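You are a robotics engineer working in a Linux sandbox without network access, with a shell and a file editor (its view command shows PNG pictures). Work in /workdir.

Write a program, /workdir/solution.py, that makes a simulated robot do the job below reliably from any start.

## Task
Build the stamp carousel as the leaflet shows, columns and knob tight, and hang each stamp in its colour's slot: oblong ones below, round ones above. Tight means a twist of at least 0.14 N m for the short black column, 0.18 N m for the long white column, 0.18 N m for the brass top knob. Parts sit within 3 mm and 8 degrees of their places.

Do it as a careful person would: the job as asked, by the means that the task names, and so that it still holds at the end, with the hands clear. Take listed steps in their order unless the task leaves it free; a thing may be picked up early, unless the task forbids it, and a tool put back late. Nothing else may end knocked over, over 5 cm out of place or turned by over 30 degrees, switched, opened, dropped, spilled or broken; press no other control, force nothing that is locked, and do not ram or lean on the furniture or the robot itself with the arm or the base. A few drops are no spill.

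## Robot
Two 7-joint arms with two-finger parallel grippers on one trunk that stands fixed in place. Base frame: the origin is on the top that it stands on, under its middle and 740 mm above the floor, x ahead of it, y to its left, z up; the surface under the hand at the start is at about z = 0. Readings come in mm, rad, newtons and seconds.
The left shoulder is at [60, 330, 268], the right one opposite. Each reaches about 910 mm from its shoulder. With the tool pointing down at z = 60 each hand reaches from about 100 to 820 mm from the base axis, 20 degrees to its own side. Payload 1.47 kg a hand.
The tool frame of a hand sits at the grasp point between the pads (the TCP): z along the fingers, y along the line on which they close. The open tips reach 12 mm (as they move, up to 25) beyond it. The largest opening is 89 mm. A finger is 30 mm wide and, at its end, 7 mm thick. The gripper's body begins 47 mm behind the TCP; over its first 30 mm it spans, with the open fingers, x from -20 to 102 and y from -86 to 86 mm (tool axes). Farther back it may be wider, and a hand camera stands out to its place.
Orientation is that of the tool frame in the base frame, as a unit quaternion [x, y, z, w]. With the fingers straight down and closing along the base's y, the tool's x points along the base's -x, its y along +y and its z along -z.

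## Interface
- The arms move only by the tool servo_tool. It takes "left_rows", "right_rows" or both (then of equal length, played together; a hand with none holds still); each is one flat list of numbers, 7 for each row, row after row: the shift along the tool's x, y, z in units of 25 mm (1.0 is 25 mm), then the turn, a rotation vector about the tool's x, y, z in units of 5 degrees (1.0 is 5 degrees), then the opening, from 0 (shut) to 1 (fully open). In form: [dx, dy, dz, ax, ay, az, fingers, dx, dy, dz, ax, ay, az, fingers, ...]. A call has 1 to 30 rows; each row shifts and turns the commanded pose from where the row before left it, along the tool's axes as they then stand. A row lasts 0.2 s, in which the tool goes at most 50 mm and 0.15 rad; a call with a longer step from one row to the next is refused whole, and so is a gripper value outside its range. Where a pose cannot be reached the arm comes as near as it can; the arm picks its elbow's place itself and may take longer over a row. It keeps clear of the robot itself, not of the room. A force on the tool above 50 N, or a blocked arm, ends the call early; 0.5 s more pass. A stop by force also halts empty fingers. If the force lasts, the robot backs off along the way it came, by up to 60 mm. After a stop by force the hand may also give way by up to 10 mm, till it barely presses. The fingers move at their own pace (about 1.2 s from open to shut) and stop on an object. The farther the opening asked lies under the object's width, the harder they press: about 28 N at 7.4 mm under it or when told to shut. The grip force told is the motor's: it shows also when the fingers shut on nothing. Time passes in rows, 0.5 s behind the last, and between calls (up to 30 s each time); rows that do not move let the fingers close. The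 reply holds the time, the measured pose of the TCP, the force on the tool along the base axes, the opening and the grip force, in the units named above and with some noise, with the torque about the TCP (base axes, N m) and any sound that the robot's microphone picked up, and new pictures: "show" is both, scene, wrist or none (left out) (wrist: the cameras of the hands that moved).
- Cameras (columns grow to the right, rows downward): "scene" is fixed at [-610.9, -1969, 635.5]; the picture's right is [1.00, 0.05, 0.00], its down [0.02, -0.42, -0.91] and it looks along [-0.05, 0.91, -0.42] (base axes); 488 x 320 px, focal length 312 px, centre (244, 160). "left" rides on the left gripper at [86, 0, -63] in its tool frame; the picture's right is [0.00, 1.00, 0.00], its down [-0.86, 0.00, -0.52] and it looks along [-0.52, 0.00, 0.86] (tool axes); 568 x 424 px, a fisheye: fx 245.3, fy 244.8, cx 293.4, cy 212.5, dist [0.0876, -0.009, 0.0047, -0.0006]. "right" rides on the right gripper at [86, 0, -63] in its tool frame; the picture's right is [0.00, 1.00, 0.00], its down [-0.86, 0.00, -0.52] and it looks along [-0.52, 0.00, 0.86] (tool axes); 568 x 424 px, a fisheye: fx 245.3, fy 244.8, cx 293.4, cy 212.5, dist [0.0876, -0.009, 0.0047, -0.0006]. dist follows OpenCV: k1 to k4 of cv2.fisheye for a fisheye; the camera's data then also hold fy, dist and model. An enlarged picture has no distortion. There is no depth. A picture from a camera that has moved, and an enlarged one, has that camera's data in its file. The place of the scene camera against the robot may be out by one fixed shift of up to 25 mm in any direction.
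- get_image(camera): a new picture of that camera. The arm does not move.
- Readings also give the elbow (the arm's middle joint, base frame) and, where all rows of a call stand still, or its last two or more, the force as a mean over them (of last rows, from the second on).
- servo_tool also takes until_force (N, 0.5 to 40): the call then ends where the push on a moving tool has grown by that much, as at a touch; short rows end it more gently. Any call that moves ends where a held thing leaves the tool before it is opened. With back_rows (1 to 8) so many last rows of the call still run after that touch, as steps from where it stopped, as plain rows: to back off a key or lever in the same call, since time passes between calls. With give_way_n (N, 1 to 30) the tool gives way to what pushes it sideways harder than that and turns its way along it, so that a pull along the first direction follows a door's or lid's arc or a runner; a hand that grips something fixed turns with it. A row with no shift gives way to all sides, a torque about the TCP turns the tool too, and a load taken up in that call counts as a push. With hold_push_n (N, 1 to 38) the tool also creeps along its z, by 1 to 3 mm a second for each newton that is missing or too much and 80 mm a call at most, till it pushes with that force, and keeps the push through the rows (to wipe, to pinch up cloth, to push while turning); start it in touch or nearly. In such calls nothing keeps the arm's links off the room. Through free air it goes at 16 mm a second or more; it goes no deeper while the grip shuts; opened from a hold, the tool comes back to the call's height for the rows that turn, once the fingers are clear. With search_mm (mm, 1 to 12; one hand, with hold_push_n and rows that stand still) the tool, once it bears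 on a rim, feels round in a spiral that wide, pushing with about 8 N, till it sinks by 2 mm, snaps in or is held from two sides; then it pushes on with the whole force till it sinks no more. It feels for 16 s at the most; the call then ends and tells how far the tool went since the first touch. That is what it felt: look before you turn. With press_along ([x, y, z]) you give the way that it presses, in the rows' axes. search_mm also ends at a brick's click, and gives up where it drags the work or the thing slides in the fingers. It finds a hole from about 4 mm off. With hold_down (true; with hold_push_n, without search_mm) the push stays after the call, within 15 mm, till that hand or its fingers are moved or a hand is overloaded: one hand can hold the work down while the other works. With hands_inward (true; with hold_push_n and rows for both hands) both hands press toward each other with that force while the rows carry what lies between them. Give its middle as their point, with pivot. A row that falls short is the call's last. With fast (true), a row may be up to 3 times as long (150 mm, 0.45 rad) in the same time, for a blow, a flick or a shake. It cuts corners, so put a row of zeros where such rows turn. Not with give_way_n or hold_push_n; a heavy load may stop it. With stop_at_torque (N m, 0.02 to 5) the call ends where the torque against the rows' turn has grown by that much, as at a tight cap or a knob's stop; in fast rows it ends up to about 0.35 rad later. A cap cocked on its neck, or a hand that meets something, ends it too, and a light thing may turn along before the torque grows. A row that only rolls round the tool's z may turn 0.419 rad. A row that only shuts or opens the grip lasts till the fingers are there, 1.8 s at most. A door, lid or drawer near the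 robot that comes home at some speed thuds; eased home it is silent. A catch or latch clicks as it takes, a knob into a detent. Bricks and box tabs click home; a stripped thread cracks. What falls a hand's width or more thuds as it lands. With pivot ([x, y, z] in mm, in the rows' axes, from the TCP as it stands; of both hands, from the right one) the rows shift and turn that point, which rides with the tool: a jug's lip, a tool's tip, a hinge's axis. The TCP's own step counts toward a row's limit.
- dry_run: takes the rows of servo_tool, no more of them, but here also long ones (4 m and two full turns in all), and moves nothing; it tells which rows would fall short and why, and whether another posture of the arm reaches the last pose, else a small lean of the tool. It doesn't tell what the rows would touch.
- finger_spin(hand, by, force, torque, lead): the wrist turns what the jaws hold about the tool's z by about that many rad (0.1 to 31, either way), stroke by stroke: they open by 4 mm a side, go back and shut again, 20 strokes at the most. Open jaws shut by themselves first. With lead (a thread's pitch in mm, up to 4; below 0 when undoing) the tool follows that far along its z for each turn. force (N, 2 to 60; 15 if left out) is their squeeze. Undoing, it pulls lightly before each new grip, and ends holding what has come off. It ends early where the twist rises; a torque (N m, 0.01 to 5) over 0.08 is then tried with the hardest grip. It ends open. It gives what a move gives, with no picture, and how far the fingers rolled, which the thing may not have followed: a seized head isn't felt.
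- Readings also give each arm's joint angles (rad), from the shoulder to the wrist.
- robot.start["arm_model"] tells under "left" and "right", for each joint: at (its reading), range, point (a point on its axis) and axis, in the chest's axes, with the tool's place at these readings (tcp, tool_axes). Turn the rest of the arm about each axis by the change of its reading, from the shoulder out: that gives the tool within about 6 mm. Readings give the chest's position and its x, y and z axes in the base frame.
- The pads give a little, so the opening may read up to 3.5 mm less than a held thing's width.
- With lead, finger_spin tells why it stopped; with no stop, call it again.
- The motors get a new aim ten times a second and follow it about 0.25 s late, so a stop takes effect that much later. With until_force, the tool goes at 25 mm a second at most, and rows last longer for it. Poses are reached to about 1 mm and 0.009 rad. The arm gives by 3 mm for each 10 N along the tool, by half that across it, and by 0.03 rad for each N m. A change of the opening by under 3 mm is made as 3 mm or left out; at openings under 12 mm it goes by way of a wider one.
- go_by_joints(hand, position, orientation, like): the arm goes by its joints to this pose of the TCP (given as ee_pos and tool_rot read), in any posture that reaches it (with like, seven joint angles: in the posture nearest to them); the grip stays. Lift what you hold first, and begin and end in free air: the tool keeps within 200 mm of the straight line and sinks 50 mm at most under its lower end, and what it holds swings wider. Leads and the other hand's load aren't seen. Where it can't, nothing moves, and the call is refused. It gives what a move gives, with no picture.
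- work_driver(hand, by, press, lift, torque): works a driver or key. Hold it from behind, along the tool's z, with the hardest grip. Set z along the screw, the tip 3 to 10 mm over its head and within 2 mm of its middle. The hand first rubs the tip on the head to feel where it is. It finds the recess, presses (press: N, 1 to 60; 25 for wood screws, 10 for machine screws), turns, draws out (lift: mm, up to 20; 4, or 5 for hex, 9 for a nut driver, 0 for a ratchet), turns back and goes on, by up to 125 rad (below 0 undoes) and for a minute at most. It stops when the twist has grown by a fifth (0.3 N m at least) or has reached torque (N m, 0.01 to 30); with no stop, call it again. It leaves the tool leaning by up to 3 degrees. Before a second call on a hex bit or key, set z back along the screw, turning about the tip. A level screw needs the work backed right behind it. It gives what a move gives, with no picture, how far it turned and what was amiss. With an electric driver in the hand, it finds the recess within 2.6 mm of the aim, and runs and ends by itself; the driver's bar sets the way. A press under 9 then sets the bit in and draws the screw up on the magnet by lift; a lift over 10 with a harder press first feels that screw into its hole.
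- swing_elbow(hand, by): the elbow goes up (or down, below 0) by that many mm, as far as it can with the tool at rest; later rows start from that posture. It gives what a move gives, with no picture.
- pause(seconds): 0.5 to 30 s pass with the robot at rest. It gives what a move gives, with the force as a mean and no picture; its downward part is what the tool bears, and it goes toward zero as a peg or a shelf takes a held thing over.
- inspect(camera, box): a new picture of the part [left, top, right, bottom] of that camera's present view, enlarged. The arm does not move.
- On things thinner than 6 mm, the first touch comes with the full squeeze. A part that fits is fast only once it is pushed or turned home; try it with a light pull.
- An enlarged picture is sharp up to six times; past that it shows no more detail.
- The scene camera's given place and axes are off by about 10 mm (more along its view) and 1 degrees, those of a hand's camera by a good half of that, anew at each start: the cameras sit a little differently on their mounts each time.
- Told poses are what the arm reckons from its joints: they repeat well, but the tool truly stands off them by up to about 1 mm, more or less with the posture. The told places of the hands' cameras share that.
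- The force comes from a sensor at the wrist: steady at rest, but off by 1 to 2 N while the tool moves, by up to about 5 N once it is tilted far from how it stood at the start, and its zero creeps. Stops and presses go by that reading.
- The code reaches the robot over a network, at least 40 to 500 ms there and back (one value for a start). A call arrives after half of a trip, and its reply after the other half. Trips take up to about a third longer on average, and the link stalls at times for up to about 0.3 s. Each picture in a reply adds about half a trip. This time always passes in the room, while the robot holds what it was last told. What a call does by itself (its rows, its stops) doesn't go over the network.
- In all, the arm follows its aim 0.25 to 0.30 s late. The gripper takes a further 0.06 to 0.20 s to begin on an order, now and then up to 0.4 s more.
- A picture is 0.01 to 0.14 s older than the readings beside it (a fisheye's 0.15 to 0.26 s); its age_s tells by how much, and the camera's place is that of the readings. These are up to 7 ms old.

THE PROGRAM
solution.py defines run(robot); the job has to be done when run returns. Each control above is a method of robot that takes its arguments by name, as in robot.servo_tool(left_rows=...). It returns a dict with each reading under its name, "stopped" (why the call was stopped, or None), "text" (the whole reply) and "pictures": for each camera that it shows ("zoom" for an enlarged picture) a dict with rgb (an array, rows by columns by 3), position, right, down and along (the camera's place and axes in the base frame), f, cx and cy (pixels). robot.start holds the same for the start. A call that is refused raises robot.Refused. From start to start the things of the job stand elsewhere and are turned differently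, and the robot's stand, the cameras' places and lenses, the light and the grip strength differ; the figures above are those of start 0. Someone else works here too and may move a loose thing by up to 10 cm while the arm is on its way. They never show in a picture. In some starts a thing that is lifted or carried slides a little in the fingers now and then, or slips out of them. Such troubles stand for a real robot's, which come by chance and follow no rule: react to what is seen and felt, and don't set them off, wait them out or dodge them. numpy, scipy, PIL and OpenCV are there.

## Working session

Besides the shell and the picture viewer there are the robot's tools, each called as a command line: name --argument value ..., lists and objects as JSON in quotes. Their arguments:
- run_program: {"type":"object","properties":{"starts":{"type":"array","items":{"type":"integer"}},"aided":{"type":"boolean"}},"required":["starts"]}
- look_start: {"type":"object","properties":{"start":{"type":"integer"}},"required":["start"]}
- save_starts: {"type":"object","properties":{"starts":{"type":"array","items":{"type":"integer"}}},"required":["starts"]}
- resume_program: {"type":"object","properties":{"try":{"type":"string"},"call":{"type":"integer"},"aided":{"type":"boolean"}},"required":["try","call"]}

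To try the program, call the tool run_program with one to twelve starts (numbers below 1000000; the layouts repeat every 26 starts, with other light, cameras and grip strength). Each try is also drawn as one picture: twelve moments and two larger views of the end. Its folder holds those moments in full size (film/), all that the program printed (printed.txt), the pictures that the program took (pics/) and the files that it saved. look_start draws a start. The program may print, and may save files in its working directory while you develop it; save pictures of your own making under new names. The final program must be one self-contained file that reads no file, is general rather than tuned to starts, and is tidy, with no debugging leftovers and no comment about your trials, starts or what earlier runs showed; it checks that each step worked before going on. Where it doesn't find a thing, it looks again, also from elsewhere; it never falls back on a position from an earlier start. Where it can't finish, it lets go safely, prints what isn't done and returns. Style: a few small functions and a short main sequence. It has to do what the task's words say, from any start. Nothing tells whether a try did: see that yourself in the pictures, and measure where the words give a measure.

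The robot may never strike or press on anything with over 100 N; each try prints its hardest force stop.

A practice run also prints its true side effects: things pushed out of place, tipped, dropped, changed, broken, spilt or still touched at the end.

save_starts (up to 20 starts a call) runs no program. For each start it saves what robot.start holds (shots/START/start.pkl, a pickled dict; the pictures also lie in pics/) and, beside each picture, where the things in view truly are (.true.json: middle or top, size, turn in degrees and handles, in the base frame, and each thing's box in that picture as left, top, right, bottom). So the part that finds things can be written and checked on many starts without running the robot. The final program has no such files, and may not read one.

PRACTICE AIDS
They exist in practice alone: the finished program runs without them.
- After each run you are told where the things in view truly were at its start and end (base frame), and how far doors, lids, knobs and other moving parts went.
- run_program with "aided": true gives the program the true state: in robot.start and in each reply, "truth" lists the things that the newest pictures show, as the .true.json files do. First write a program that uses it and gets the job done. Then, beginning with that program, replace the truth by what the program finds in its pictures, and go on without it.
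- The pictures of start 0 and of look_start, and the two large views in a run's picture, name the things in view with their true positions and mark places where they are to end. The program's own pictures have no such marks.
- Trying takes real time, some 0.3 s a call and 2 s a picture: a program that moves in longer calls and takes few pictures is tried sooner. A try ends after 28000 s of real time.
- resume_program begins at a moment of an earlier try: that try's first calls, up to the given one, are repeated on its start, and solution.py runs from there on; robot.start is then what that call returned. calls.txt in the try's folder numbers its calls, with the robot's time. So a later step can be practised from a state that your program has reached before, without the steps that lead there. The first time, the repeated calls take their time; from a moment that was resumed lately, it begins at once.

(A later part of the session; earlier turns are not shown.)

```bash
cd /workdir && cat src/50_find.py
```

```text
# ---------------------------------------------------------------- finding things

SURE, LIKELY, SEEN = 0.5, 0.35, 0.3  # shares of a thing's outline that the pictures bear out
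SLOT_PLAY = 2.4  # how far short of its slot's end a stamp may hang
# How far a pose may be out, in mm along and rad round three axes.
ROUGHLY = np.array([20, 20, 12, 0, 0, 0])
ON_TABLE = np.array([6, 6, 0, 0, 0, 0.3])
ANYHOW = np.array([6, 6, 6, 0.2, 0.2, 0.2])
IN_HAND = np.array([2, 0.15, 2, 0.005, 0.075, 0.04])
IN_SLOT = np.array([4, 1.5, 0.5, 0, 0, 0.2])
ON_STUD = np.array([2, 2, 0, 0, 0, 0.08])
ON_THREAD = np.array([0.7, 0.7, 3, 0.01, 0.01, 0])
MOUNT_SPREAD = np.array([6, 6, 8, 0.012, 0.012, 0.012])


def base_in(cell, view):
    """The base's pose in a view of an uncorrected camera, with the quality of that find."""
    best, screens = (0, None), cell.screens(cell.base)
    for _, guess in guesses(view, BASE, BASE.main, Pose(), screens):
        pose, quality = fit([view], cell.base, guess, screens, ROUGHLY, reaches=(14, 10, 6, 3))
        around = view.project(pose @ (90 * circle(24)))
        quality *= (view.has(around, 'table') & view.framed(around)).mean()
        best = best_of([best, (quality, pose)])
    return best


def find_base(cell):
    """Folds the arms up, which is safe in an unknown room, and rolls the hands till one of them sees the base."""
    senses = [np.sign(hand.q[6]) for hand in cell.hands]
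    for roll, (hand, sense) in product((2.5, 1.25, 0, -1.25, -2.5), zip(cell.hands, senses)):
        facing = bearing(hand.pose.p - hand.arm.shoulder)
        if hand.side > 0:
            facing = max(facing, 0.1)  # keeps the elbow off the left wall
        hand.travel(hand.arm.folded(facing, sense * roll, lean=0.7))
        quality, pose = base_in(cell, hand.look())
        if quality > 0.4:
            cell.middle = pose.p * [1, 1, 0]
            cell.base.pose = Pose(cell.middle)
            return
    raise Trouble('the base is nowhere to be seen')


def choose_rest(cell, hand):
    """The folded posture that is swung clear of the carousel and of the other arm without passing a narrow spot."""
    postures = [hand.arm.folded(hand.side * angle) for angle in np.linspace(-0.5, 0.6, 12)]
    room = [min(35, hand.gap(q, cell.solids(), hand_balls(60), hand.other.berth())) for q in postures]
    roomy = np.flatnonzero(np.array(room) == max(room))
    choices = postures[roomy[0]:next(k + 1 for k in roomy if k + 1 not in roomy)]
    above_base = ball_row(cell.middle + 100 * Z, cell.middle + 520 * Z, 0, 9)
    hand.rest = max(reversed(choices), key=lambda q: min(175, ball_gap(hand.arm.links(q), above_base)))


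def tour(cell, hand, stops):
    """Takes a picture at each stop, from the first of its poses that can be reached."""
    views = []
    for poses in stops:
        for pose in poses:
            q = hand.reach([pose], cell.solids(), hand.end_balls(), 25)
            if q is not None and cell.on_table(pose.p[None]):
                with suppress(NoWay):
                    hand.travel(q, pose)
                    views.append(hand.look())
                    break
    return views


def overview(hand, shift=0.0):
    """Stops from which a hand sees its side of the table, looking this way and that along an arc."""
    foot, arc = hand.arm.shoulder * [1, 1, 0], [(1.3, -1), (0.35, -1), (-0.45, -1), (-0.95, 1), (-0.25, 1), (0.7, 1)]
    return [[Pose(foot + radius * heading(hand.side * (angle + shift)) + 300 * Z,
                  down(hand.side * (angle + shift + way * np.pi / 2))) for radius in (360, 300, 240)]
            for angle, way in arc]


def round_about(hand, point, heights):
    """Stops from which a hand sees a point from all sides."""
    away = bearing(point - hand.arm.shoulder)
    return [[Pose(point * [1, 1, 0] + shift * heading(away) + (height + abs(shift) / 3) * Z,
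                  down(away + hand.side * (k + 0.5 - len(heights) / 2) * 2 * np.pi / len(heights)))
             for shift in (0, 50, -50, 110, -110, -200)] for k, height in enumerate(heights)]


def round_carousel(cell):
    """Stops from which a hand sees the carousel from the side, past its fingers, and the table under it."""
    return [[Pose(cell.base.pose.p + radius * heading(angle) + height * Z, down(angle + aside))
             for radius, height in ((220, 115), (170, 115), (170, 170)) for aside in (0.9, -0.9, 0)]
            for angle in np.radians(range(30, 360, 60))]


def calibrate(cell, hand, views):
    """Corrects a hand's camera by where it sees the base from many sides; returns the base's place by this arm."""
    screens, state = cell.screens(cell.base), np.zeros(8)
    finds = [(view, *base_in(cell, view)) for view in views]
    finds = [(view, pose) for view, quality, pose in finds if quality > 0.3 and apart(pose.p, cell.base.pose.p) < 45]
    if len(finds) < 3:
        raise Trouble(f'the {hand.name} camera does not see the base')

    def misses(x):
        hand.mount = x[:6] * MOUNT_SPREAD
        pose = cell.base.pose + [*x[6:], 0]
        return np.concatenate([trace.merit * trace.misses(pose) for trace in traces] + [0.5 * x[:6]])

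    for reach in (3, 2, 1.5):
        traces = [Trace(view, cell.base, pose, screens, reach) for view, pose in finds]
        state = least_squares(misses, state, loss='cauchy', f_scale=0.2 * reach, diff_step=1e-4).x
        misses(state)
        finds = [(view, cell.base.pose + [*state[6:], 0]) for view, _ in finds]
    return finds[0][1]


def find_leaflet(cell, views):
    """The middle of the leaflet's lower edge: where its rim has white paper inside and something else outside."""
    rim = np.array([(0, y, 0) for y in range(-200, 201, 50)] + list(product([0], (-210, 210), range(20, 150, 25))))
    inward = np.where(rim[:, 2:] > 0, -np.sign(rim[:, 1:2]) * Y, Z)
    feet, scores = cell.middle + np.mgrid[170:260:3, -200:201:3, 0:1].reshape(3, -1).T, 0
    for view, side in product(views, (1, -1)):
        pixels = view.project(feet[:, None] + (rim + 6 * side * inward) @ LEAFLET_LEAN.T)
        scores = scores + side * (view.has(pixels, 'white') & view.framed(pixels)).sum(1)
    return feet[np.argmax(scores)] if scores.max() > 30 else None


def showing(views, thing, pose, screens):
    """The views that show a thing in that pose, the nearest first."""
    probes = pose @ np.vstack([part.probes for part in thing.kind.parts])
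    views = [view for view in views if view.shows(probes, screens).mean() > 0.55]
    return sorted(views, key=lambda view: np.linalg.norm(view.eye - pose.p))[:4]


def colour_score(views, thing, pose, screens=None):
    """How well the views bear out a thing's colours. On the table, white has to end at a white thing's outline."""
    body, scores = thing.kind.parts[0], [likeness(view, thing.kind, pose.p, pose.R, screens) for view in views]
    for k, view in enumerate(views if body.colour == 'white' and pose.p[2] < 50 else ()):
        _, pixels, normals = view.outline(pose @ body.corners)
        around = pixels + 5 * normals
        scores[k] *= min(1, 1.2 - (view.has(around, 'grey') & view.framed(around)).mean())
    return np.mean(scores or 0)


def settle(views, thing, guess, screens, level=True):
    """Refines a guess at a thing at rest; returns how well the views bear it out, and the pose."""
    views, freedom = showing(views, thing, guess, screens), (ON_TABLE, np.eye(3)) if level else (ANYHOW, guess.R)
    if len(views) < (1 if level else 2):
        return 0, guess
    pose, quality = fit(views, thing, guess, screens, *freedom, reaches=(9, 5, 3, 1.5))
    return quality * colour_score(views, thing, pose, screens), pose + max(0, -thing.kind.lowest(pose)) * Z


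def spun(thing, pose, angle, level):
    """The pose after a turn about the middle of the main part; unless it is level, a lying thing keeps its slope."""
    about, middle = Z if level or abs(pose.axis[2]) > 0.9 else frame(pose.axis, Z)[:, 0], pose @ thing.kind.main.middle
    return Pose(middle, turn(about, angle)) @ (pose - middle)


def best_of(finds):
    return max(finds, key=lambda find: find[0])


def polished(views, thing, finds, screens, level=True):
    """The finds, with those that come of turning the lying ones end for end and of nudging a doubtful best one."""
    finds = finds + [settle(views, thing, spun(thing, pose, np.pi, level), screens, level)
                     for rating, pose in finds if rating > 0.25 and pose.axis[2] < 0.9]
    if finds and 0.2 < best_of(finds)[0] < 0.62:
        pose = best_of(finds)[1]
        nearby = [pose + 7 * way for way in circle(6)] + [spun(thing, pose, angle, level) for angle in (0.3, -0.3)]
        nearby += [] if level else [pose.nudged(shift * Z) for shift in (-20, 20)]
        finds += [settle(views, thing, guess, screens, level) for guess in nearby]
    return finds


def candidates(views, thing, rest, screens):
    """The likeliest poses of a thing that rests that way, each with its rating."""
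    seeds = sorted([(np.linalg.norm(view.eye - pose.p) / 2000 - score, pose)
                    for view, cue in product(views, thing.kind.cues)
                    for score, pose in guesses(view, thing.kind, cue, rest, screens)], key=lambda seed: seed[0])
    distinct = []
    for _, pose in seeds:
        if not any(apart(other.p, pose.p) < 12 and other.axis @ pose.axis > 0.9 for other in distinct):
            distinct.append(pose)
    scores, finds = [colour_score(showing(views, thing, pose, screens), thing, pose) for pose in distinct[:60]], []
    for k in np.argsort(scores)[::-1][:12]:
        if scores[k] > 0.45 and (len(finds) < 4 or max(rating for rating, _ in finds) < SURE):
            finds.append(settle(views, thing, distinct[k], screens))
    return polished(views, thing, finds, screens)


def on_plates(cell, views, kind, screens):
    """Guesses, by its edges, at a thing that has landed flat on a plate of the carousel or on its rim."""
    grid, middle = np.mgrid[-120:121:5, -120:121:5, 0:1].reshape(3, -1).T, kind.height / 2 * Z
    for plate, rest in product(cell.plates(), kind.rests):
        spots = plate.pose @ (grid + plate.kind.parts[1].corners[0] * Z + (rest @ middle) * Z)
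        spots = spots[(np.linalg.norm(grid, axis=1) < plate.kind.radius + 25)]
        spots, axes = spots[screens.gap(np.c_[spots, np.full(len(spots), 5)]) > 0], headings(kind, rest)
        origins = spots[:, None] - axes @ middle
        scores = sum(standing_out(view, kind, origins, axes) for view in views)
        for _ in range(3):
            spot, way = np.unravel_index(scores.argmax(), scores.shape)
            yield Pose(origins[spot, way], axes[way])
            scores[np.linalg.norm(spots - spots[spot], axis=1) < 12] = 0


def spots_for(views, part, around, screens):
    """The free points in the space round a spot that the views best agree to have the colour of that part."""
    points = around * [1, 1, 0] + np.mgrid[-140:141:5, -140:141:5, 5:226:5].reshape(3, -1).T
    colour = 'wood' if 'wood' in part.colour else part.colour
    hits = np.array([view.has(view.project(points), colour) for view in views])
    points, hits = points[hits.sum(0) > 1], hits[:, hits.sum(0) > 1]
    votes = sum(view.shows(points, screens) * (2 * hit - 1) for view, hit in zip(views, hits))
    points = points[np.argsort(-votes)[:2000]]
    return points[screens.gap(np.c_[points, np.full(len(points), min(part.half) - 3)]) > 0][:50]


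def aslant(views, kind, part, middles, screens):
    """A guess at a thing in any attitude, bred from poses that have that part near one of the middles."""
    axes = np.tile(np.eye(3), (len(middles), 1, 1))
    for shift, spin in (2, 9), (2, 0.7), (2, 0.3), (1, 0.12):
        middles, axes = np.repeat(middles, 30, 0), np.repeat(axes, 30, 0)
        middles, axes = RANDOM.normal(middles, shift), from_rotvec(RANDOM.normal(0, spin, middles.shape)) @ axes
        origins = middles - axes @ part.middle
        centres = (origins[:, None] + kind.balls[:, :3] @ np.swapaxes(axes, 1, 2)).reshape(-1, 3)
        room = np.minimum(screens.gap(np.c_[centres, 0 * centres[:, 0]]), centres[:, 2])
        room = (room.reshape(len(axes), -1) - kind.balls[:, 3]).min(1)
        scores = np.mean([likeness(view, kind, origins, axes, screens, 3) + standing_out(view, kind, origins, axes) / 4
                          for view in views], 0)
        best = np.argsort(0.01 * (np.abs(room) - 3).clip(0) - scores)[:50]
        middles, axes = middles[best], axes[best]
    return Pose(origins[best[0]], axes[0])


def by_dots(views, disc, around, screens):
    """Guesses at a disc in any attitude, the best first, each from three of its coloured dots."""
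    spots = [(dot.middle, spots_for(views, dot, around, screens)) for dot in disc.kind.marks]
    poses = []
    for three in combinations([(middle, near[:6].mean(0)) for middle, near in spots if len(near)], 3):
        own, seen = np.swapaxes(three, 0, 1)
        axes = frame(np.cross(*(seen[1:] - seen[0])), seen[1] - seen[0])
        axes = axes @ frame(np.cross(*(own[1:] - own[0])), own[1] - own[0]).T
        poses.append(Pose(seen.mean(0) - axes @ own.mean(0), axes))
    return sorted(poses, key=lambda pose: -colour_score(views, disc, pose, screens))


def fallen(cell, views, thing, around, screens):
    """Guesses at a thing that has fallen onto or against something near that spot."""
    kind = thing.kind
    if kind.is_plate:
        return by_dots(views, thing, around, screens)[:3]
    poses = list(on_plates(cell, views, kind, screens)) if around is cell.base.pose.p else []
    for part in (kind.main, kind.parts[0]) if thing.hangs else (kind.main,) if kind is KNOB else ():
        middles = spots_for(views, part, around, screens)
        poses += [aslant(views, kind, part, middles, screens)] if len(middles) else []
    return poses


def strays(cell, views, thing, screens):
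    """The likeliest poses, each with its rating, of a thing that has dropped near the carousel or where it was last."""
    base, last, finds = cell.base.pose.p, thing.last_seen.p, []
    for around in [base, last] if apart(base, last) > 130 else [base]:
        near = [view for view in views if apart(view.eye, around) < 320 and view.eye[2] < 350][-14:]
        poses = fallen(cell, near, thing, around, screens) if len(near) > 2 else []
        found = [settle(near, thing, pose, screens, level) for pose in poses for level in (True, False)]
        finds += polished(near, thing, found, screens, level=False)
    return finds


def read_label(views, thing, screens):
    """Turns an oblong stamp's pose half round if the views show its label on the other side."""
    for view in views if thing.kind.labels else ():
        side = np.sign((view.eye - thing.pose.p) @ thing.pose.R[:, 0])
        face = thing.pose @ np.array([(10 * side, y, z) for y in np.linspace(-13, 13, 9) for z in (5.5, 8, 10.5)])
        pixels = view.project(face)
        size = np.linalg.norm(pixels[12] - pixels[14]) * min(1, np.linalg.norm(pixels[1] - pixels[-2]) / 10)
        if view.shows(face, screens).all() and abs((view.eye - thing.pose.p) @ thing.pose.R[:, 0]) > 30:
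            thing.label += side * (0.55 - view.has(pixels, 'wood in any light').mean()) * np.clip(size - 1, 0, 4)
    if thing.label < 0:
        thing.pose, thing.label = thing.pose @ upright([0, 0, 0], np.pi), -thing.label


def read_hole(view, thing):
    """Turns a standing knob's pose over if the view shows that its hole is at the other end."""
    if thing.kind is KNOB and abs(thing.pose.axis[2]) > 0.9:
        top_up = thing.pose.axis[2] > 0
        spots = thing.pose @ (KNOB.height * top_up * Z + np.vstack([circle(6), 3.5 * circle(10)]))
        inner, outer = (view.rgb[view.index(view.project(points))].sum(-1)
                        for points in (spots, spots[:, None] + 6.5 * circle(8)))
        if (inner < 0.6 * outer.min(1)).any() == top_up:
            thing.pose = thing.pose @ Pose(KNOB.height * Z, turn(Y, np.pi))


def find_label(cell, thing):
    """Looks at an oblong stamp from all sides, to see which of them bears the label."""
    hand = cell.nearest_hands(thing.pose.p)[0]
    hand.other.park()
    read_label(tour(cell, hand, round_about(hand, thing.pose.p, [130] * 4)), thing, cell.screens(thing))
    thing.label = max(thing.label, 1)


def search(cell, views, lowest):
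    """Looks for the lost things in the views, giving each place to the thing that suits it best.
    Returns all finds as (rating, thing, pose), the best first."""
    finds, lost = [], cell.lost()
    for thorough in (False, True):
        screens = cell.screens()
        for thing in cell.lost():
            found = [find for rest in thing.kind.rests[:None if thorough else 1]
                     for find in candidates(views, thing, rest, screens)]
            found += strays(cell, views, thing, screens) if thorough and thing.last_seen else []
            finds += [(rating, thing, pose) for rating, pose in found
                      if sum(apart(pose.p, spot) < 20 for spot in thing.not_at) < 2]
        finds.sort(key=lambda find: -find[0] - 0.1 * find[1].kind.rests_as_usual(find[2]))
        for rating, thing, pose in finds:
            good = rating > (lowest if thorough or thing.kind.is_plate and not thing.last_seen else 0.6)
            if good and not thing.pose and cell.has_room(thing, pose):
                thing.pose, thing.label = pose, 0
    for thing in lost:
        if thing.pose:
            read_label(views, thing, cell.screens(thing))
    return finds


def survey(cell):
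    """Finds the base, corrects both cameras by it and finds the loose things."""
    find_base(cell)
    views, places = [], []
    for hand in cell.hands:
        choose_rest(cell, hand)
    for hand in cell.hands:
        hand.other.park()
        own = tour(cell, hand, overview(hand) + round_about(hand, cell.middle, (60, 170, 60, 170)))
        places.append(calibrate(cell, hand, own))
        views += own
    cell.base.pose, cell.middle = places[0], places[0].p
    cell.hands[1].bias = places[1].p - places[0].p
    cell.leaflet = find_leaflet(cell, views)
    search(cell, views, LIKELY)


def locate(cell, thing):
    """Looks for a lost thing: round where it was last, then round the carousel, then all over the table.
    A doubtful find is looked at from close by."""
    near, shift, views, tried = (thing.last_seen or cell.base.pose).p, RANDOM.uniform(-0.25, 0.25), [], []
    first, second = cell.nearest_hands(near)

    def look_from(hand, stops, lowest):
        hand.other.park()
        views.extend(tour(cell, hand, stops))
        finds = [] if find_on_carousel(cell, views, thing, 0.45) else search(cell, views, lowest)
        return [pose.p for rating, other, pose in finds if other is thing and rating > 0.24 and not thing.pose
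                and cell.has_room(thing, pose) and all(apart(pose.p, spot) > 30 for spot in tried)]

    for hand, stops in [(first, round_about(first, near, [max(170, near[2] + 130)] * 4)),
                        (first, round_carousel(cell)), (second, round_carousel(cell)),
                        (first, overview(first, shift)), (second, overview(second, shift))]:
        for spot in look_from(hand, stops, SURE)[:1]:
            tried.append(spot)
            closest = cell.nearest_hands(spot)[0]
            look_from(closest, round_about(closest, spot, [spot[2] + 130] * 4), LIKELY)
        if thing.pose:
            return
    if not find_on_carousel(cell, views, thing):
        thing.sought, thing.not_at = thing.sought + 1, []
        raise Trouble(f'the {thing.name} is nowhere to be seen')


def find_carousel(cell):
    """Rises clear of wherever the carousel may now be and measures its base or its discs; returns the views."""
    plates = cell.plates()
    part, cell.shaken = plates[-1], True
    height = max(thing.pose.p[2] + thing.kind.height for thing in cell.carousel()) + 120
    for hand in cell.hands:
        with suppress(NoWay):
            hand.slide(hand.aim + max(0, height - hand.aim.p[2]) * Z)
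    hand = next(hand for hand in cell.nearest_hands(part.pose.p) if not hand.load)
    hand.other.park()
    views = tour(cell, hand, round_about(hand, part.pose.p, [height] * 4))
    screens = cell.screens(*cell.carousel())
    finds = [settle(views, part, part.pose, screens), *candidates(views, part, Pose(part.pose.p * Z), screens)]
    rating, pose = best_of(finds)
    if rating < 0.2:
        if not part.seated:
            lose(part)
        raise Trouble(f'the {part.name} is nowhere to be seen')
    cell.move_carousel(part, pose)
    for disc in plates[1:]:
        pose, quality = fit(views, disc, disc.pose, cell.screens(disc), ON_STUD, reaches=(9, 5, 3, 1.5))
        if quality > SEEN:
            cell.move_carousel(disc, pose, whole=False)
    riders = [thing for thing in cell.carousel() if thing.support is part]
    if not riders and not part.faces_right(part.pose):
        part.seated = False
    elif len(riders) == 1 and riders[0].twist and part.askew:
        riders[0].seated = False
    cell.shaken = False
    return views


# ---------------------------------------------------------------- checking by sight

def missing(cell, views, thing):
    """Whether the views show the spot where a thing should be, but not its colour."""
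    main, screens = thing.kind.main, cell.screens(thing)
    probes = thing.pose @ main.probes
    hits = np.concatenate([view.has(view.project(probes), main.colour)[view.shows(probes, screens)] for view in views])
    return len(hits) > 15 and hits.mean() < 0.2


def lose(thing):
    thing.pose, thing.last_seen, thing.seated, thing.play = None, thing.pose, False, 0


def review(cell, view):
    """Follows up those loose things that the view shows to have been moved."""
    gone = [thing for thing in cell.loose() if apart(thing.pose.p, view.eye) < 300 and missing(cell, [view], thing)]
    for thing in gone:
        lose(thing)
    if gone:
        search(cell, [view], SURE)
    for thing in gone:
        thing.pose = thing.pose or thing.last_seen


def check_target(cell, view, thing, limit):
    """Corrects the pose of the thing about to be taken, and calls the pick off if it is not as it was."""
    before, screens = thing.pose, cell.screens(thing)
    pose, quality = fit([view], thing, before, screens, ON_TABLE)
    if quality < SEEN and not showing([view], thing, before, screens):
        thing.pose = pose if quality > 0.2 else before
        return
    thing.pose, thing.label = pose, min(thing.label, 0.5)
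    read_label([view], thing, screens)
    read_hole(view, thing)
    if quality < SEEN:
        thing.pose = before
        thing.not_at.append(before.p)
        lose(thing)
        search(cell, [view], SURE)
    if quality < SEEN or apart(thing.pose.p, before.p) > limit or thing.pose.R[:, 0] @ before.R[:, 0] < 0.95:
        raise Trouble(f'the {thing.name} is not where it was')


def check_hold(cell, view, hand):
    """Corrects the hold; that of a small thing only sideways and round its axis, unless it has plainly shifted."""
    thing, tool, before, screens = hand.load, hand.pose, hand.pose @ hand.hold, cell.screens(hand.load)
    pads, finds = tool.nudged([0, 0, fingertip(hand.width) - 11]), []
    freedom = IN_HAND * [1, 1, 1, 1, 1, abs(hand.hold.axis[2]) > 0.7]
    for slide, swing in product((0, 6), (0, 0.13, -0.13, 0.27, -0.27, 0.4, -0.4)):
        guess = pads.nudged(slide * Z, swing * Y) @ pads.inverse() @ before
        pose, quality = fit([view], thing, guess, screens, freedom, tool.R, (2.5, 1.5, 1.5))
        unseen = Solids(thing.solids(pose)[:1]).hide(pose @ thing.kind.parts[-1].probes, view.eye).mean()
        finds.append((quality * (1 - slide / 75 - 0.3 * abs(swing)) * (1 - 0.4 * unseen), pose))
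    quality, pose = best_of(finds)
    if quality > SEEN:
        hold, waist, ends = tool.inverse() @ pose, thing.kind.tips / 2 * Z, np.outer([0, thing.kind.height], Z)
        across_view = np.cross(pose @ ends - before @ ends, unit(before @ ends - view.eye))
        plain = thing.kind.is_plate or np.linalg.norm(across_view, axis=1).max() > 2.5
        turned = hand.hold @ upright([0, 0, 0], (before.inverse() @ pose).yaw)
        hand.hold = hold if plain else turned + Y * (hold @ waist - turned @ waist)


def check_carousel(cell, view, part):
    """Has the carousel measured anew if it does not seem to be where it was; the hand hides too much of it here."""
    quality = fit([view], part, part.pose, cell.screens(part), ON_STUD, reaches=(1.5,))[1]
    cell.shaken = cell.doubted = quality < LIKELY and not cell.doubted
    if cell.shaken:
        raise Trouble(f'the {part.name} does not seem to be where it was')


def check_stamp(cell, views, stamp):
    """Notes if a stamp that was hung has since dropped out, crept along its slot or been turned."""
    if missing(cell, views, stamp):
        return lose(stamp)
    place, screens = stamp.place, cell.screens(stamp)
    finds = [fit(views, stamp, upright(place.p, place.yaw + yaw), screens, IN_SLOT, place.R)
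             for yaw in ((0, 0.3, -0.3, 0.65, -0.65, 1, -1, 1.4, -1.4) if stamp.keyed else (0,))]
    pose, quality = max(finds, key=lambda find: find[1] + 0.1 * stamp.faces_right(find[0]))
    if quality > SURE:
        stamp.pose, stamp.label = upright([*pose.p[:2], place.p[2]], pose.yaw), 2
        read_label(views, stamp, screens)
        stamp.seated = (place.inverse() @ pose).p[0] < SLOT_PLAY and stamp.faces_right(stamp.pose)


def find_on_carousel(cell, views, thing, lowest=SEEN):
    """Looks for a thing that was let go at its place, and notes whether it sits right. Tells whether it is there."""
    if not (thing.last_seen and thing.support.seated) or apart(thing.last_seen.p, thing.place.p) > 40:
        return False
    place, freedom = thing.place, IN_SLOT if thing.hangs else ON_THREAD if thing.twist else ON_STUD
    spot = [*(thing.last_seen if thing.hangs else place).p[:2], place.p[2]]
    turns = [upright(spot, thing.last_seen.yaw + bearing(way)) for way in circle(72 if thing.kind.is_plate else 1)]
    tries = {turns[0], max(turns, key=lambda pose: colour_score(views, thing, pose))}
    pose, quality = max([fit(views, thing, guess, cell.screens(thing), freedom, place.R) for guess in tries],
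                        key=lambda find: find[1])
    if quality < lowest:
        return False
    if freedom is ON_STUD:
        cell.move_carousel(cell.base, cell.base.pose + (pose.p - place.p))
    off = thing.place.inverse() @ pose
    home = off.p[0] < SLOT_PLAY and (np.abs(off.p) < [4, 4, 3]).all() if thing.hangs else np.linalg.norm(off.p) < 3
    thing.seated = thing.tight and home and thing.faces_right(pose)
    thing.pose = upright(thing.place.p if thing.seated else pose.p, pose.yaw)
    return True
```

```bash
cd /workdir && cat src/60_plan.py src/40_cell.py; cat bx.py off.py
```

```text
# ---------------------------------------------------------------- planning

ANGLES = np.radians(sorted(range(-165, 181, 15), key=abs))
EIGHTHS = np.radians([0, 45, -45, 90, -90, 135, -135])
LEANS, TILTS = (0, 0.26, -0.26, 0.47, -0.47, 0.62, -0.62), (0, 0.2, -0.2, 0.38, -0.38)
STEEP_LEANS = 0.35, -0.35, 0.6, -0.6, 0.8, 1.0  # leaning farther the other way, the camera would meet the table
CARRY = 85  # the height at which fingers and loads pass over the things on the table
# What a grasp is asked for, in turn: the margin with which it leads on to the seat, if it has to; its leans, its own
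# margin and the play beside each finger.
ANY_GRASP = [(None, LEANS[:1], 12, 9), (None, LEANS[:1], 6, 6), (None, LEANS[1:], 6, 6), (None, LEANS, 2, 4)]
DIRECT_GRASP = [(8, LEANS[:1], 12, 9), (8, LEANS[:1], 6, 6), (8, LEANS[1:], 6, 6), (2, LEANS, 6, 6)]
BEST_GRASP = [*DIRECT_GRASP, *ANY_GRASP[:3], (2, LEANS, 2, 4), ANY_GRASP[3]]
LAST_GRASP = [(None, STEEP_LEANS, 4, 6), (None, STEEP_LEANS, 1, 4)]


class Pick:
    """How a hand goes about taking a thing."""

    def __init__(self, hand, thing, tool, width, play):
        self.hand, self.thing, self.width, self.opening = hand, thing, width, round(width + 2 * play)
        self.hold = tool.inverse() @ thing.pose
        top = (placed(thing.pose, thing.kind.balls) @ [0, 0, 1, 1]).max()
        self.back = max(top + 20, CARRY) - (tool @ [0, 0, fingertip(width)])[2]
        self.posture = None

    def tool(self, share=0.0):
        """The tool's pose at the thing as it now lies, or that share of the way back to where it hovers."""
        return (self.thing.pose @ self.hold.inverse()).nudged([0, 0, -share * self.back])


def at_tips(point, axes, width):
    """The tool's pose when its fingertips, shut on that width, are at the point."""
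    return Pose(point, axes).nudged([0, 0, -fingertip(width)])


def grasps(hand, thing, leans, play):
    """Tool poses that take hold of a thing, each with the width closed on; the handiest come first."""
    axis = thing.pose.axis[2]
    wish = thing.pose.yaw if thing.kind.labels else bearing(thing.pose.p - hand.arm.shoulder)
    if thing.kind.is_plate:
        return grasps_standing(thing, leans, wish, frame(thing.pose.axis, X))
    if leans is STEEP_LEANS:
        return grasps_at_bay(thing, play)
    if abs(axis) < 0.9:
        return grasps_lying(thing, leans, play)
    return grasps_standing(thing, leans, wish) if axis > 0 else grasps_upturned(thing, wish)


def grasps_standing(thing, leans, wish, slope=np.eye(3)):
    kind = thing.kind
    for shallow, lean, angle in product((1, 0) if thing.hangs and not thing.mounted else (1,), leans, ANGLES):
        aside = shallow * 14 * np.sin(lean)  # brings the thing toward the fingers' lower corners
        point = thing.pose @ [0, 0, kind.tips + shallow * (15 - abs(aside)) * abs(np.sin(lean))]
        yield at_tips(point, slope @ down(wish + angle) @ turn(Y, lean), kind.width).nudged(aside * X), kind.width


def grasps_upturned(knob, wish):
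    """By its neck from the side, to be handed over; else from above, to be put elsewhere."""
    neck = 2 * knob.kind.parts[0].half[0]
    for yaw in wish + ANGLES:
        axes = down(yaw) @ turn(Y, 1.05)
        yield at_tips(knob.pose @ (9 * Z) + 4 * heading(yaw) + 15 * axes[:, 0], axes, neck), neck
    for yaw in wish + ANGLES:
        yield at_tips(knob.pose @ (22 * Z), down(yaw), knob.kind.width), knob.kind.width


def grasps_lying(thing, leans, play):
    kind, pose = thing.kind, thing.pose
    floor = kind.lowest(pose) + 2.5 if kind.lowest(pose) > 5 else 0  # the fingertips keep farther off the carousel
    for lean, tilt, way, at in product(leans, TILTS[:1 if kind.labels else None], (-1, 1), kind.sides):
        axes, middle = down(bearing(way * pose.axis)) @ turn(X, tilt) @ turn(Y, lean), pose @ [0, 0, at]
        width = np.ptp(kind.parts[0].corners @ pose.R.T @ axes[:, 1])
        depth = middle[2] - floor - 1.5 - (width / 2 + play + 7) * abs(np.sin(tilt)) - 15 * abs(np.sin(lean))
        if depth > 2:
            yield at_tips(middle - depth * axes[:, 2] / axes[2, 2], axes, width), width


def grasps_at_bay(thing, play):
    """For a thing under the carousel that is only to be put elsewhere: by its foot, by its head or end to end."""
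    kind, pose = thing.kind, thing.pose
    floor, whole = max(kind.lowest(pose), 0) + 2, np.vstack([part.corners for part in kind.parts])
    across = bearing(pose.R[:, 0] if abs(pose.axis[2]) > 0.9 else pose.axis)
    for lean, angle, corners in product(STEEP_LEANS, ANGLES, (kind.parts[0].corners, kind.main.corners, whole)):
        axes = down(across + angle) @ turn(Y, lean)
        points = pose @ corners @ axes
        middle, width = axes @ (points.min(0) + points.max(0)) / 2, np.ptp(points[:, 1])
        square = abs(wrap(angle, np.pi / 2)) < 0.1 or pose.axis[2] > 0.9 and not kind.labels
        if square and (corners is whole) == (abs(pose.axis @ axes[:, 1]) > 0.7) and width + 2 * play < FULL_OPENING:
            tip = middle + 6 * axes[:, 2]
            rise = max(0, floor + 15 * abs(np.sin(lean)) - tip[2]) / abs(np.sin(lean))
            if rise < 14:
                yield at_tips(tip + rise * np.sign(axes[2, 0]) * axes[:, 0], axes, width), width


def can_be_offered(thing, hold):
    """Whether the load is held from the side, with its top away from the camera and free for the other hand."""
    gripped_at = (hold.inverse() @ [0, 0, fingertip(thing.kind.width) - 11])[2]
    return hold.axis[0] < -0.8 and hold.axis[2] > -0.12 and gripped_at < thing.kind.tips - 11


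def leads_to_seat(cell, pick, margin):
    """Whether a thing that is picked up so can be seated without being put down again."""
    thing, hold = pick.thing, pick.hold
    case = pick.hand, thing, margin, held_well(thing, hold), *np.rint(20 * hold.R[:, 0 if thing.keyed else 2:]).flat
    if case not in cell.verdicts:
        cell.verdicts[case] = plan_seat(cell, pick.hand, thing, hold, [margin])
    return cell.verdicts[case] or can_be_offered(thing, hold)


def plan_pick(cell, thing, demands, extra=(), without=()):
    solids = Solids(cell.fixed(thing, thing.mounted and thing.support, *without) + list(extra))
    for (onward, leans, margin, play), hand in product(demands, cell.nearest_hands(thing.pose.p)):
        for tool, width in grasps(hand, thing, leans, play + thing.play):
            pick = Pick(hand, thing, tool, width, play + thing.play)
            if not onward or leads_to_seat(cell, pick, onward):
                way = [pick.tool(1), pick.tool(0.5), tool, *(tool + shift for shift in way_out(cell, thing))]
                pick.posture = hand.reach(way, solids, hand_balls(pick.opening), margin)
                if pick.posture is not None:
                    return pick
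    return None


def crowds(cell, thing):
    """Whether a thing stands where the stamps go in, or could not be taken once the carousel is built."""
    distance, base = apart(thing.pose.p, cell.base.pose.p), cell.base.pose
    if thing.mounted or distance > 220:
        return False
    if thing.pose.axis[2] > 0.9 and distance < max(140, 110 + thing.kind.radius):
        return True
    return not plan_pick(cell, thing, ANY_GRASP[1:3], [(base + 78 * Z, (97, 36)), (base + 168 * Z, (68, 55))])


def caging(cell, thing):
    """Hung stamps whose coming off again, with that of the nearer ones, would let a hand get at a fallen thing."""
    balls = placed(thing.pose, thing.kind.balls)
    hung = sorted([other for other in cell.carousel() if other.hangs and plan_pick(cell, other, ANY_GRASP)],
                  key=lambda other: Solids(other.solids()).gap(balls).min())
    for k, stamp in enumerate(hung):
        if plan_pick(cell, thing, [ANY_GRASP[-1], LAST_GRASP[-1]], without=hung[:k + 1]):
            yield stamp


def choose_pick(cell, thing):
    """The pick of that thing, or of one that has to be put aside first."""
    others = sorted([other for other in cell.loose() if other is not thing and not other.mounted],
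                    key=lambda other: apart(other.pose.p, thing.pose.p))
    crowding = [other for other in others if thing is not cell.things[1] and crowds(cell, other)]
    hemming = [other for other in others if apart(other.pose.p, thing.pose.p) < 130 + other.kind.radius]
    at_bay = bool(not thing.mounted and len(cell.plates()) > 1 and apart(thing.pose.p, cell.base.pose.p) < 170)
    for choice in chain(crowding, [thing], hemming, caging(cell, thing) if at_bay else []):
        pick = plan_pick(cell, choice, BEST_GRASP + LAST_GRASP * at_bay if choice is thing else ANY_GRASP)
        if pick:
            if choice in hemming and choice not in crowding:
                cell.kept_clear.append((Pose(thing.pose.p), (130, 50)))
            return pick
    lose(thing)
    raise Trouble(f'no hand gets at the {thing.name}')


def tool_for(spot, rest, hold, yaw):
    """The tool's pose, facing that way, for its load to rest so at the spot."""
    tool = rest @ hold.inverse()
    return upright(spot, yaw - tool.yaw) @ tool


def seating_tool(thing, hold, yaw):
    return thing.place @ hold.inverse() if thing.keyed else tool_for(thing.place.p, Pose(), hold, yaw)


def way_in(thing):
    """The shifts from its place by which a thing comes to it, the farthest first."""
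    out = thing.place.R[:, 0]
    mouth = (26 + thing.kind.parts[0].half[0]) * out + 14 * Z
    return [mouth + 31 * Z, mouth, 14 * Z] if thing.hangs else [50 * Z]


def way_out(cell, thing):
    """The shifts by which a thing is lifted clear: off its seat, out from under a disc, or just straight up."""
    if thing.mounted:
        return way_in(thing)[::-1]
    balls, axis = placed(thing.pose, thing.kind.balls), cell.base.pose.p
    cover = max([plate.kind.radius for plate in cell.plates() if plate.pose.p[2] > balls[:, 2].max()], default=-np.inf)
    under = cover + 6 - (cdist(balls[:, :2], [axis[:2]])[:, 0] - balls[:, 3]).min()
    out = max(under, 0) * heading(bearing(balls[:, :3].mean(0) - axis))
    return [4 * Z, 4 * Z + out, CARRY * Z + out] if under > 0 else [CARRY * Z]


def held_well(thing, hold):
    """Whether a part to be screwed on is held along its axis, and any other part well above what it will rest on."""
    if thing.twist:
        return -hold.axis[2] > np.cos(0.08)
    corners = hold.inverse() @ [(x, 0, fingertip(thing.kind.width)) for x in (-15, 15)]
    return -hold.axis[2] > 0.75 and corners[:, 2].min() > thing.kind.tips - 2.5


def plan_seat(cell, hand, thing, hold, margins=(8, 1)):
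    """The posture and pose from which a hand can seat a thing that it holds so, or None."""
    if not held_well(thing, hold):
        return None
    wish = thing.place.yaw if thing.hangs else bearing(thing.place.p - hand.arm.shoulder)
    solids, end = cell.solids(thing, thing.support), hand_balls(thing.kind.width + 9)
    for margin, angle in product(margins, ANGLES[:1 if thing.keyed else None]):
        tool = seating_tool(thing, hold, wish + angle)
        way = [tool + shift for shift in way_in(thing)] + [tool]
        if thing.twist:
            way += [tool.nudged([0, 0, 0], [0, 0, roll]) for roll in (1, 2, 1, 0, -1, -2)]
        posture = hand.reach(way, solids, end, margin)
        if posture is not None:
            return posture, way[0]
    return None


def plan_set_right(cell, stamp):
    """How to take a stamp that hangs askew or short of its slot's end, and how far it can then be turned; or None."""
    place, off, solids = stamp.place, stamp.place.inverse() @ stamp.pose, cell.solids(stamp, stamp.support)
    if not stamp.hangs or (np.abs(off.p) > [12, 3, 2]).any():
        return None
    spins = -off.yaw * np.array([1, 0.5, 0.25]) if stamp.keyed else [0]
    for spin, margin, hand in product(spins, (6, 2), cell.nearest_hands(place.p)):
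        for tool, width in grasps(hand, stamp, LEANS, 5):
            pick = Pick(hand, stamp, tool + (1.5 - off.p[2]) * Z, width, 5)
            turns = [turned_about(pick.tool(), stamp.pose.p, share * spin) for share in (0, 0.5, 1)]
            way = [pick.tool(1), *turns, turns[-1] - off.p[0] * place.R[:, 0]]
            pick.posture = hand.reach(way, solids, hand_balls(pick.opening), margin)
            if pick.posture is not None:
                return pick, spin
    return None


def plan_handover(cell, giver):
    """Where a hand offers its load, low and over a clear spot, and the postures of both arms for it; or None."""
    if not can_be_offered(giver.load, giver.hold):
        return None
    tilt = np.pi / 4 + np.arcsin(giver.hold.axis[2]) / 2  # the same for both hands
    solids, axes = cell.solids(), down(giver.side * np.pi / 2) @ turn(Y, -tilt)
    spots = np.array(list(product((250, 330, 410), range(-200, 201, 50), (170, 230, 300))))
    costs = [spot[2] + abs(spot[1]) / 4 - min(200, apart(spot, cell.base.pose.p)) for spot in spots]
    for spot in spots[np.argsort(costs)]:
        offer = Pose(spot, axes)
        first = giver.reach([offer, offer.nudged([0, 0, -60])], solids, giver.end_balls(), 25)
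        if first is not None:
            tool = taking_tool(giver.load, offer @ giver.hold)
            rival = giver.berth(first, hand_balls(26)) - [0, 0, 0, 23]
            second = giver.other.reach([tool.nudged([0, 0, -75]), tool], solids, hand_balls(46), 25, rival)
            if second is not None:
                return offer, first, second
    return None


def taking_tool(thing, pose):
    return at_tips(pose @ [0, 0, thing.kind.tips], frame(-pose.axis, X), thing.kind.width)


def free_spots(cell, hand, radius, enough):
    """Spots on the table, at least 40 mm apart; roomy ones that both arms reach come first."""
    spots = cell.middle + np.mgrid[-175:176:25, -500:501:25, 0:1].reshape(3, -1).T
    taken = Solids(cell.fixed()[1:] + cell.kept_clear + [(cell.base.pose, (135, 50))])
    room = taken.gap(np.c_[spots + 8 * Z, np.full(len(spots), radius)])
    reaches = cdist(spots[:, :2], [other.arm.shoulder[:2] for other in cell.hands])
    costs = (4 * (np.abs(reaches - 445) - 175).clip(0).sum(1) - 6 * room.clip(None, enough)
             + np.linalg.norm(spots - hand.pose.p, axis=1) / 4 + RANDOM.uniform(0, 40, len(spots)))
    while room.max() > 8:
        spot = spots[np.argmin(np.where(room > 8, costs, np.inf))]
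        room[np.linalg.norm(spots - spot, axis=1) < 40] = 0
        yield spot


def ways_down(cell, hand):
    """Postures above, and the tool's poses at, spots where a hand can put its load down standing or as it lay."""
    kind, standing = hand.load.kind, hand.hold.axis[2] < -0.75
    lay = hand.load.last_seen
    rest = Pose() if standing else lay - [*(lay @ [0, 0, kind.height / 2])[:2], kind.lowest(lay)]
    solids, end = cell.solids(), np.vstack([hand_balls(round(hand.width + 14)), hand.end_balls()])
    for spot in free_spots(cell, hand, *((kind.radius, 50) if standing else (kind.height / 2, 100))):
        for angle in EIGHTHS:
            tool = tool_for(spot, rest, hand.hold, bearing(spot - hand.arm.shoulder) + angle)
            posture = hand.reach([tool + CARRY * Z, tool + CARRY / 2 * Z, tool + 2 * Z], solids, end, 8)
            if posture is not None:
                yield posture, tool
                if standing:
                    break


def plan_set_down(cell, hand):
    """A way to put the load down, if possible so that it can be taken straight to its seat from there."""
    thing, ways = hand.load, list(islice(ways_down(cell, hand), 40))
    for posture, tool in ways if thing.support.seated else ():
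        thing.pose = tool @ hand.hold
        pick, thing.pose = plan_pick(cell, thing, DIRECT_GRASP[1:]), None
        if pick:
            return posture, tool
    if not ways:
        raise Trouble(f'there is no room to put the {thing.name} down')
    return ways[0]


# ---------------------------------------------------------------- the workplace

NEAR, FAR = np.array([[-360, -572], [428, 592]])  # the table's corners, from where the base is put out
MAST = [(Pose([-45, 0, 400], turn(Y, -0.1)), (30, 400)), (Pose([0, 0, 30]), (52, 32))]
LEAFLET_LEAN = turn(Y, 0.35)


def furniture(middle, leaflet):
    """The table, the walls behind and to its left, the cabinet to its right and the leaflet's stand, as solids.
    As long as the leaflet has not been found, a wider stretch is kept free for it."""
    foot, width = (middle + 200 * X, 290) if leaflet is None else (leaflet, 213)
    return [(Pose(middle + [0, 0, -515]), (2000, 2000, 500)),
            (Pose(middle + [FAR[0] + 500, 0, 0]), (500, 2000, 2000)),
            (Pose(middle + [0, FAR[1] + 493, 0]), (2000, 500, 2000)),
            (Pose(middle + [490, NEAR[1] - 515, 0]), (500, 500, 2000)),
            (Pose(foot, LEAFLET_LEAN).nudged([37, 0, 142]), (40, width, 142))]


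class Cell:
    """The robot, and what it knows of the things round it."""

    def __init__(self, robot):
        self.robot, self.reply = robot, robot.start
        self.hands = [Hand(self, 'left'), Hand(self, 'right')]
        self.middle, self.leaflet = None, None  # of the table, and of the leaflet's lower edge
        self.base = Thing('base', BASE)
        self.things = [self.base, *job_list(self.base)]
        self.shaken = False  # whether the carousel may have been moved
        self.doubted = False  # whether the last glance at it suggested so
        self.wound = 0.0  # how its uppermost disc was turned when the last part had been fitted
        self.kept_clear = []  # solids in which nothing is to be put down for now
        self.verdicts = {}  # what has been worked out about holds since the robot last moved

    def call(self, control, **arguments):
        """The robot's reply, or None if it refuses."""
        try:
            reply = getattr(self.robot, control)(**arguments)
        except self.robot.Refused:
            return None
        if 'left_ee_pos' in reply:
            self.reply, self.verdicts = reply, {}
        return reply

    def fixed(self, *without):
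        items = [] if self.middle is None else furniture(self.middle, self.leaflet)
        items += MAST + [(Pose(hand.arm.shoulder * [1, 1, 0]), (65, 12)) for hand in self.hands]
        return items + [item for thing in self.things if thing.pose and thing not in without for item in thing.solids()]

    def solids(self, *without):
        """What the arms have to keep clear of."""
        return Solids(self.fixed(*without))

    def screens(self, *without):
        """What may block a camera's view."""
        return Solids(self.fixed(*without) + [item for hand in self.hands if hand.load not in (None, *without)
                                              for item in hand.load.solids(hand.pose @ hand.hold)])

    def has_room(self, thing, pose):
        return self.solids().gap(placed(pose, thing.kind.balls)).min() > -10

    def on_table(self, points):
        if self.middle is None:
            return (np.abs(points[:, :2] - [250, 0]) < 350).all(1)
        spots = (points - self.middle)[:, :2]
        return ((spots > NEAR + 8) & (spots < FAR - 8)).all(1)

    def nearest_hands(self, point):
        return sorted(self.hands, key=lambda hand: apart(hand.arm.shoulder, point))

    def carrier(self):
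        return next((hand for hand in self.hands if hand.load), None)

    def lost(self):
        return [thing for thing in self.things if not thing.pose and all(hand.load is not thing for hand in self.hands)]

    def loose(self):
        return [thing for thing in self.things if thing.pose and not thing.seated]

    def carousel(self):
        return [thing for thing in self.things if thing.seated or thing.pose and thing.mounted]

    def plates(self):
        return [thing for thing in self.carousel() if thing.kind.is_plate]

    def move_carousel(self, part, pose, whole=True):
        """Takes a part's new pose: what rests on a disc follows that disc, and the rest may shift along."""
        change, shift = pose @ part.pose.inverse(), (pose.p - part.pose.p) * whole
        for thing in self.carousel():
            thing.pose = change @ thing.pose if part.keyed and thing.rests_on(part) else thing.pose + shift


import sys,glob,pickle,json
# usage: bx.py [stop=NAME] [run=RUN call=N] [multi=RUN:N,RUN:N] [exp=FILE] [final=1]
o=dict(a.split('=') for a in sys.argv[1:])
src=''.join(open(f).read() for f in sorted(glob.glob('src/*.py')))
if 'final' in o: open('solution.py','w').write(src); sys.exit()
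if 'run' in o: o['multi']=o['run']+':'+o['call']
S={}
for item in o['multi'].split(',') if 'multi' in o else ():
    run,n=item.split(':'); d=sorted(glob.glob('runs/'+run))[-1]; state=pickle.load(open(d+'/states.pkl','rb'))[int(n)]
    rec=[r[2] for r in pickle.load(open(d+'/rec.pkl','rb')) if not isinstance(r[2],str)]
    start=json.loads(json.dumps({k:rec[0][k] for k in('arm_model','chest position')},default=lambda a:a.tolist()))
    r=next(r for r in rec[int(n)::-1] if 'left_ee_pos' in r); S[(r['t'],*map(float,r['left_ee_pos']),*map(float,r['right_ee_pos']))]=state,start
open('solution.py','w').write(src+open('devlog.py').read()+f'STOP={o.get("stop")!r}\nSTATES={S!r}\nOPT={o!r}\n'+open('body.py').read()+(open(o['exp']).read() if 'exp' in o else ''))

# ======== experiment: misjudged holds
_check_hold=check_hold; _seen={}; _rng=np.random.default_rng(int(_time.time()))
def check_hold(cell,view,hand):
    _check_hold(cell,view,hand); t=hand.load
    if not t.hangs and apart(hand.pose.p,cell.base.pose.p)<30:
        d=float(OPT['off'])*heading(_rng.uniform(0,7)); hand.hold=hand.hold+d; ROBOT.note('OFF',t.name,d)
_check_seat=check_seat
def check_seat(cell,hand,t):
    if t.kind.is_plate and t.name not in _seen and 'twist' in OPT:
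        _seen[t.name]=1; v=hand.look(); o=hand.opening; hand.grip(0); hand.slide(turned_about(hand.pose,t.pose.p,-.12)); hand.grip(o)
        look=hand.look; hand.look=lambda:(hand.__dict__.pop('look'),v)[1]
    _check_seat(cell,hand,t)
```

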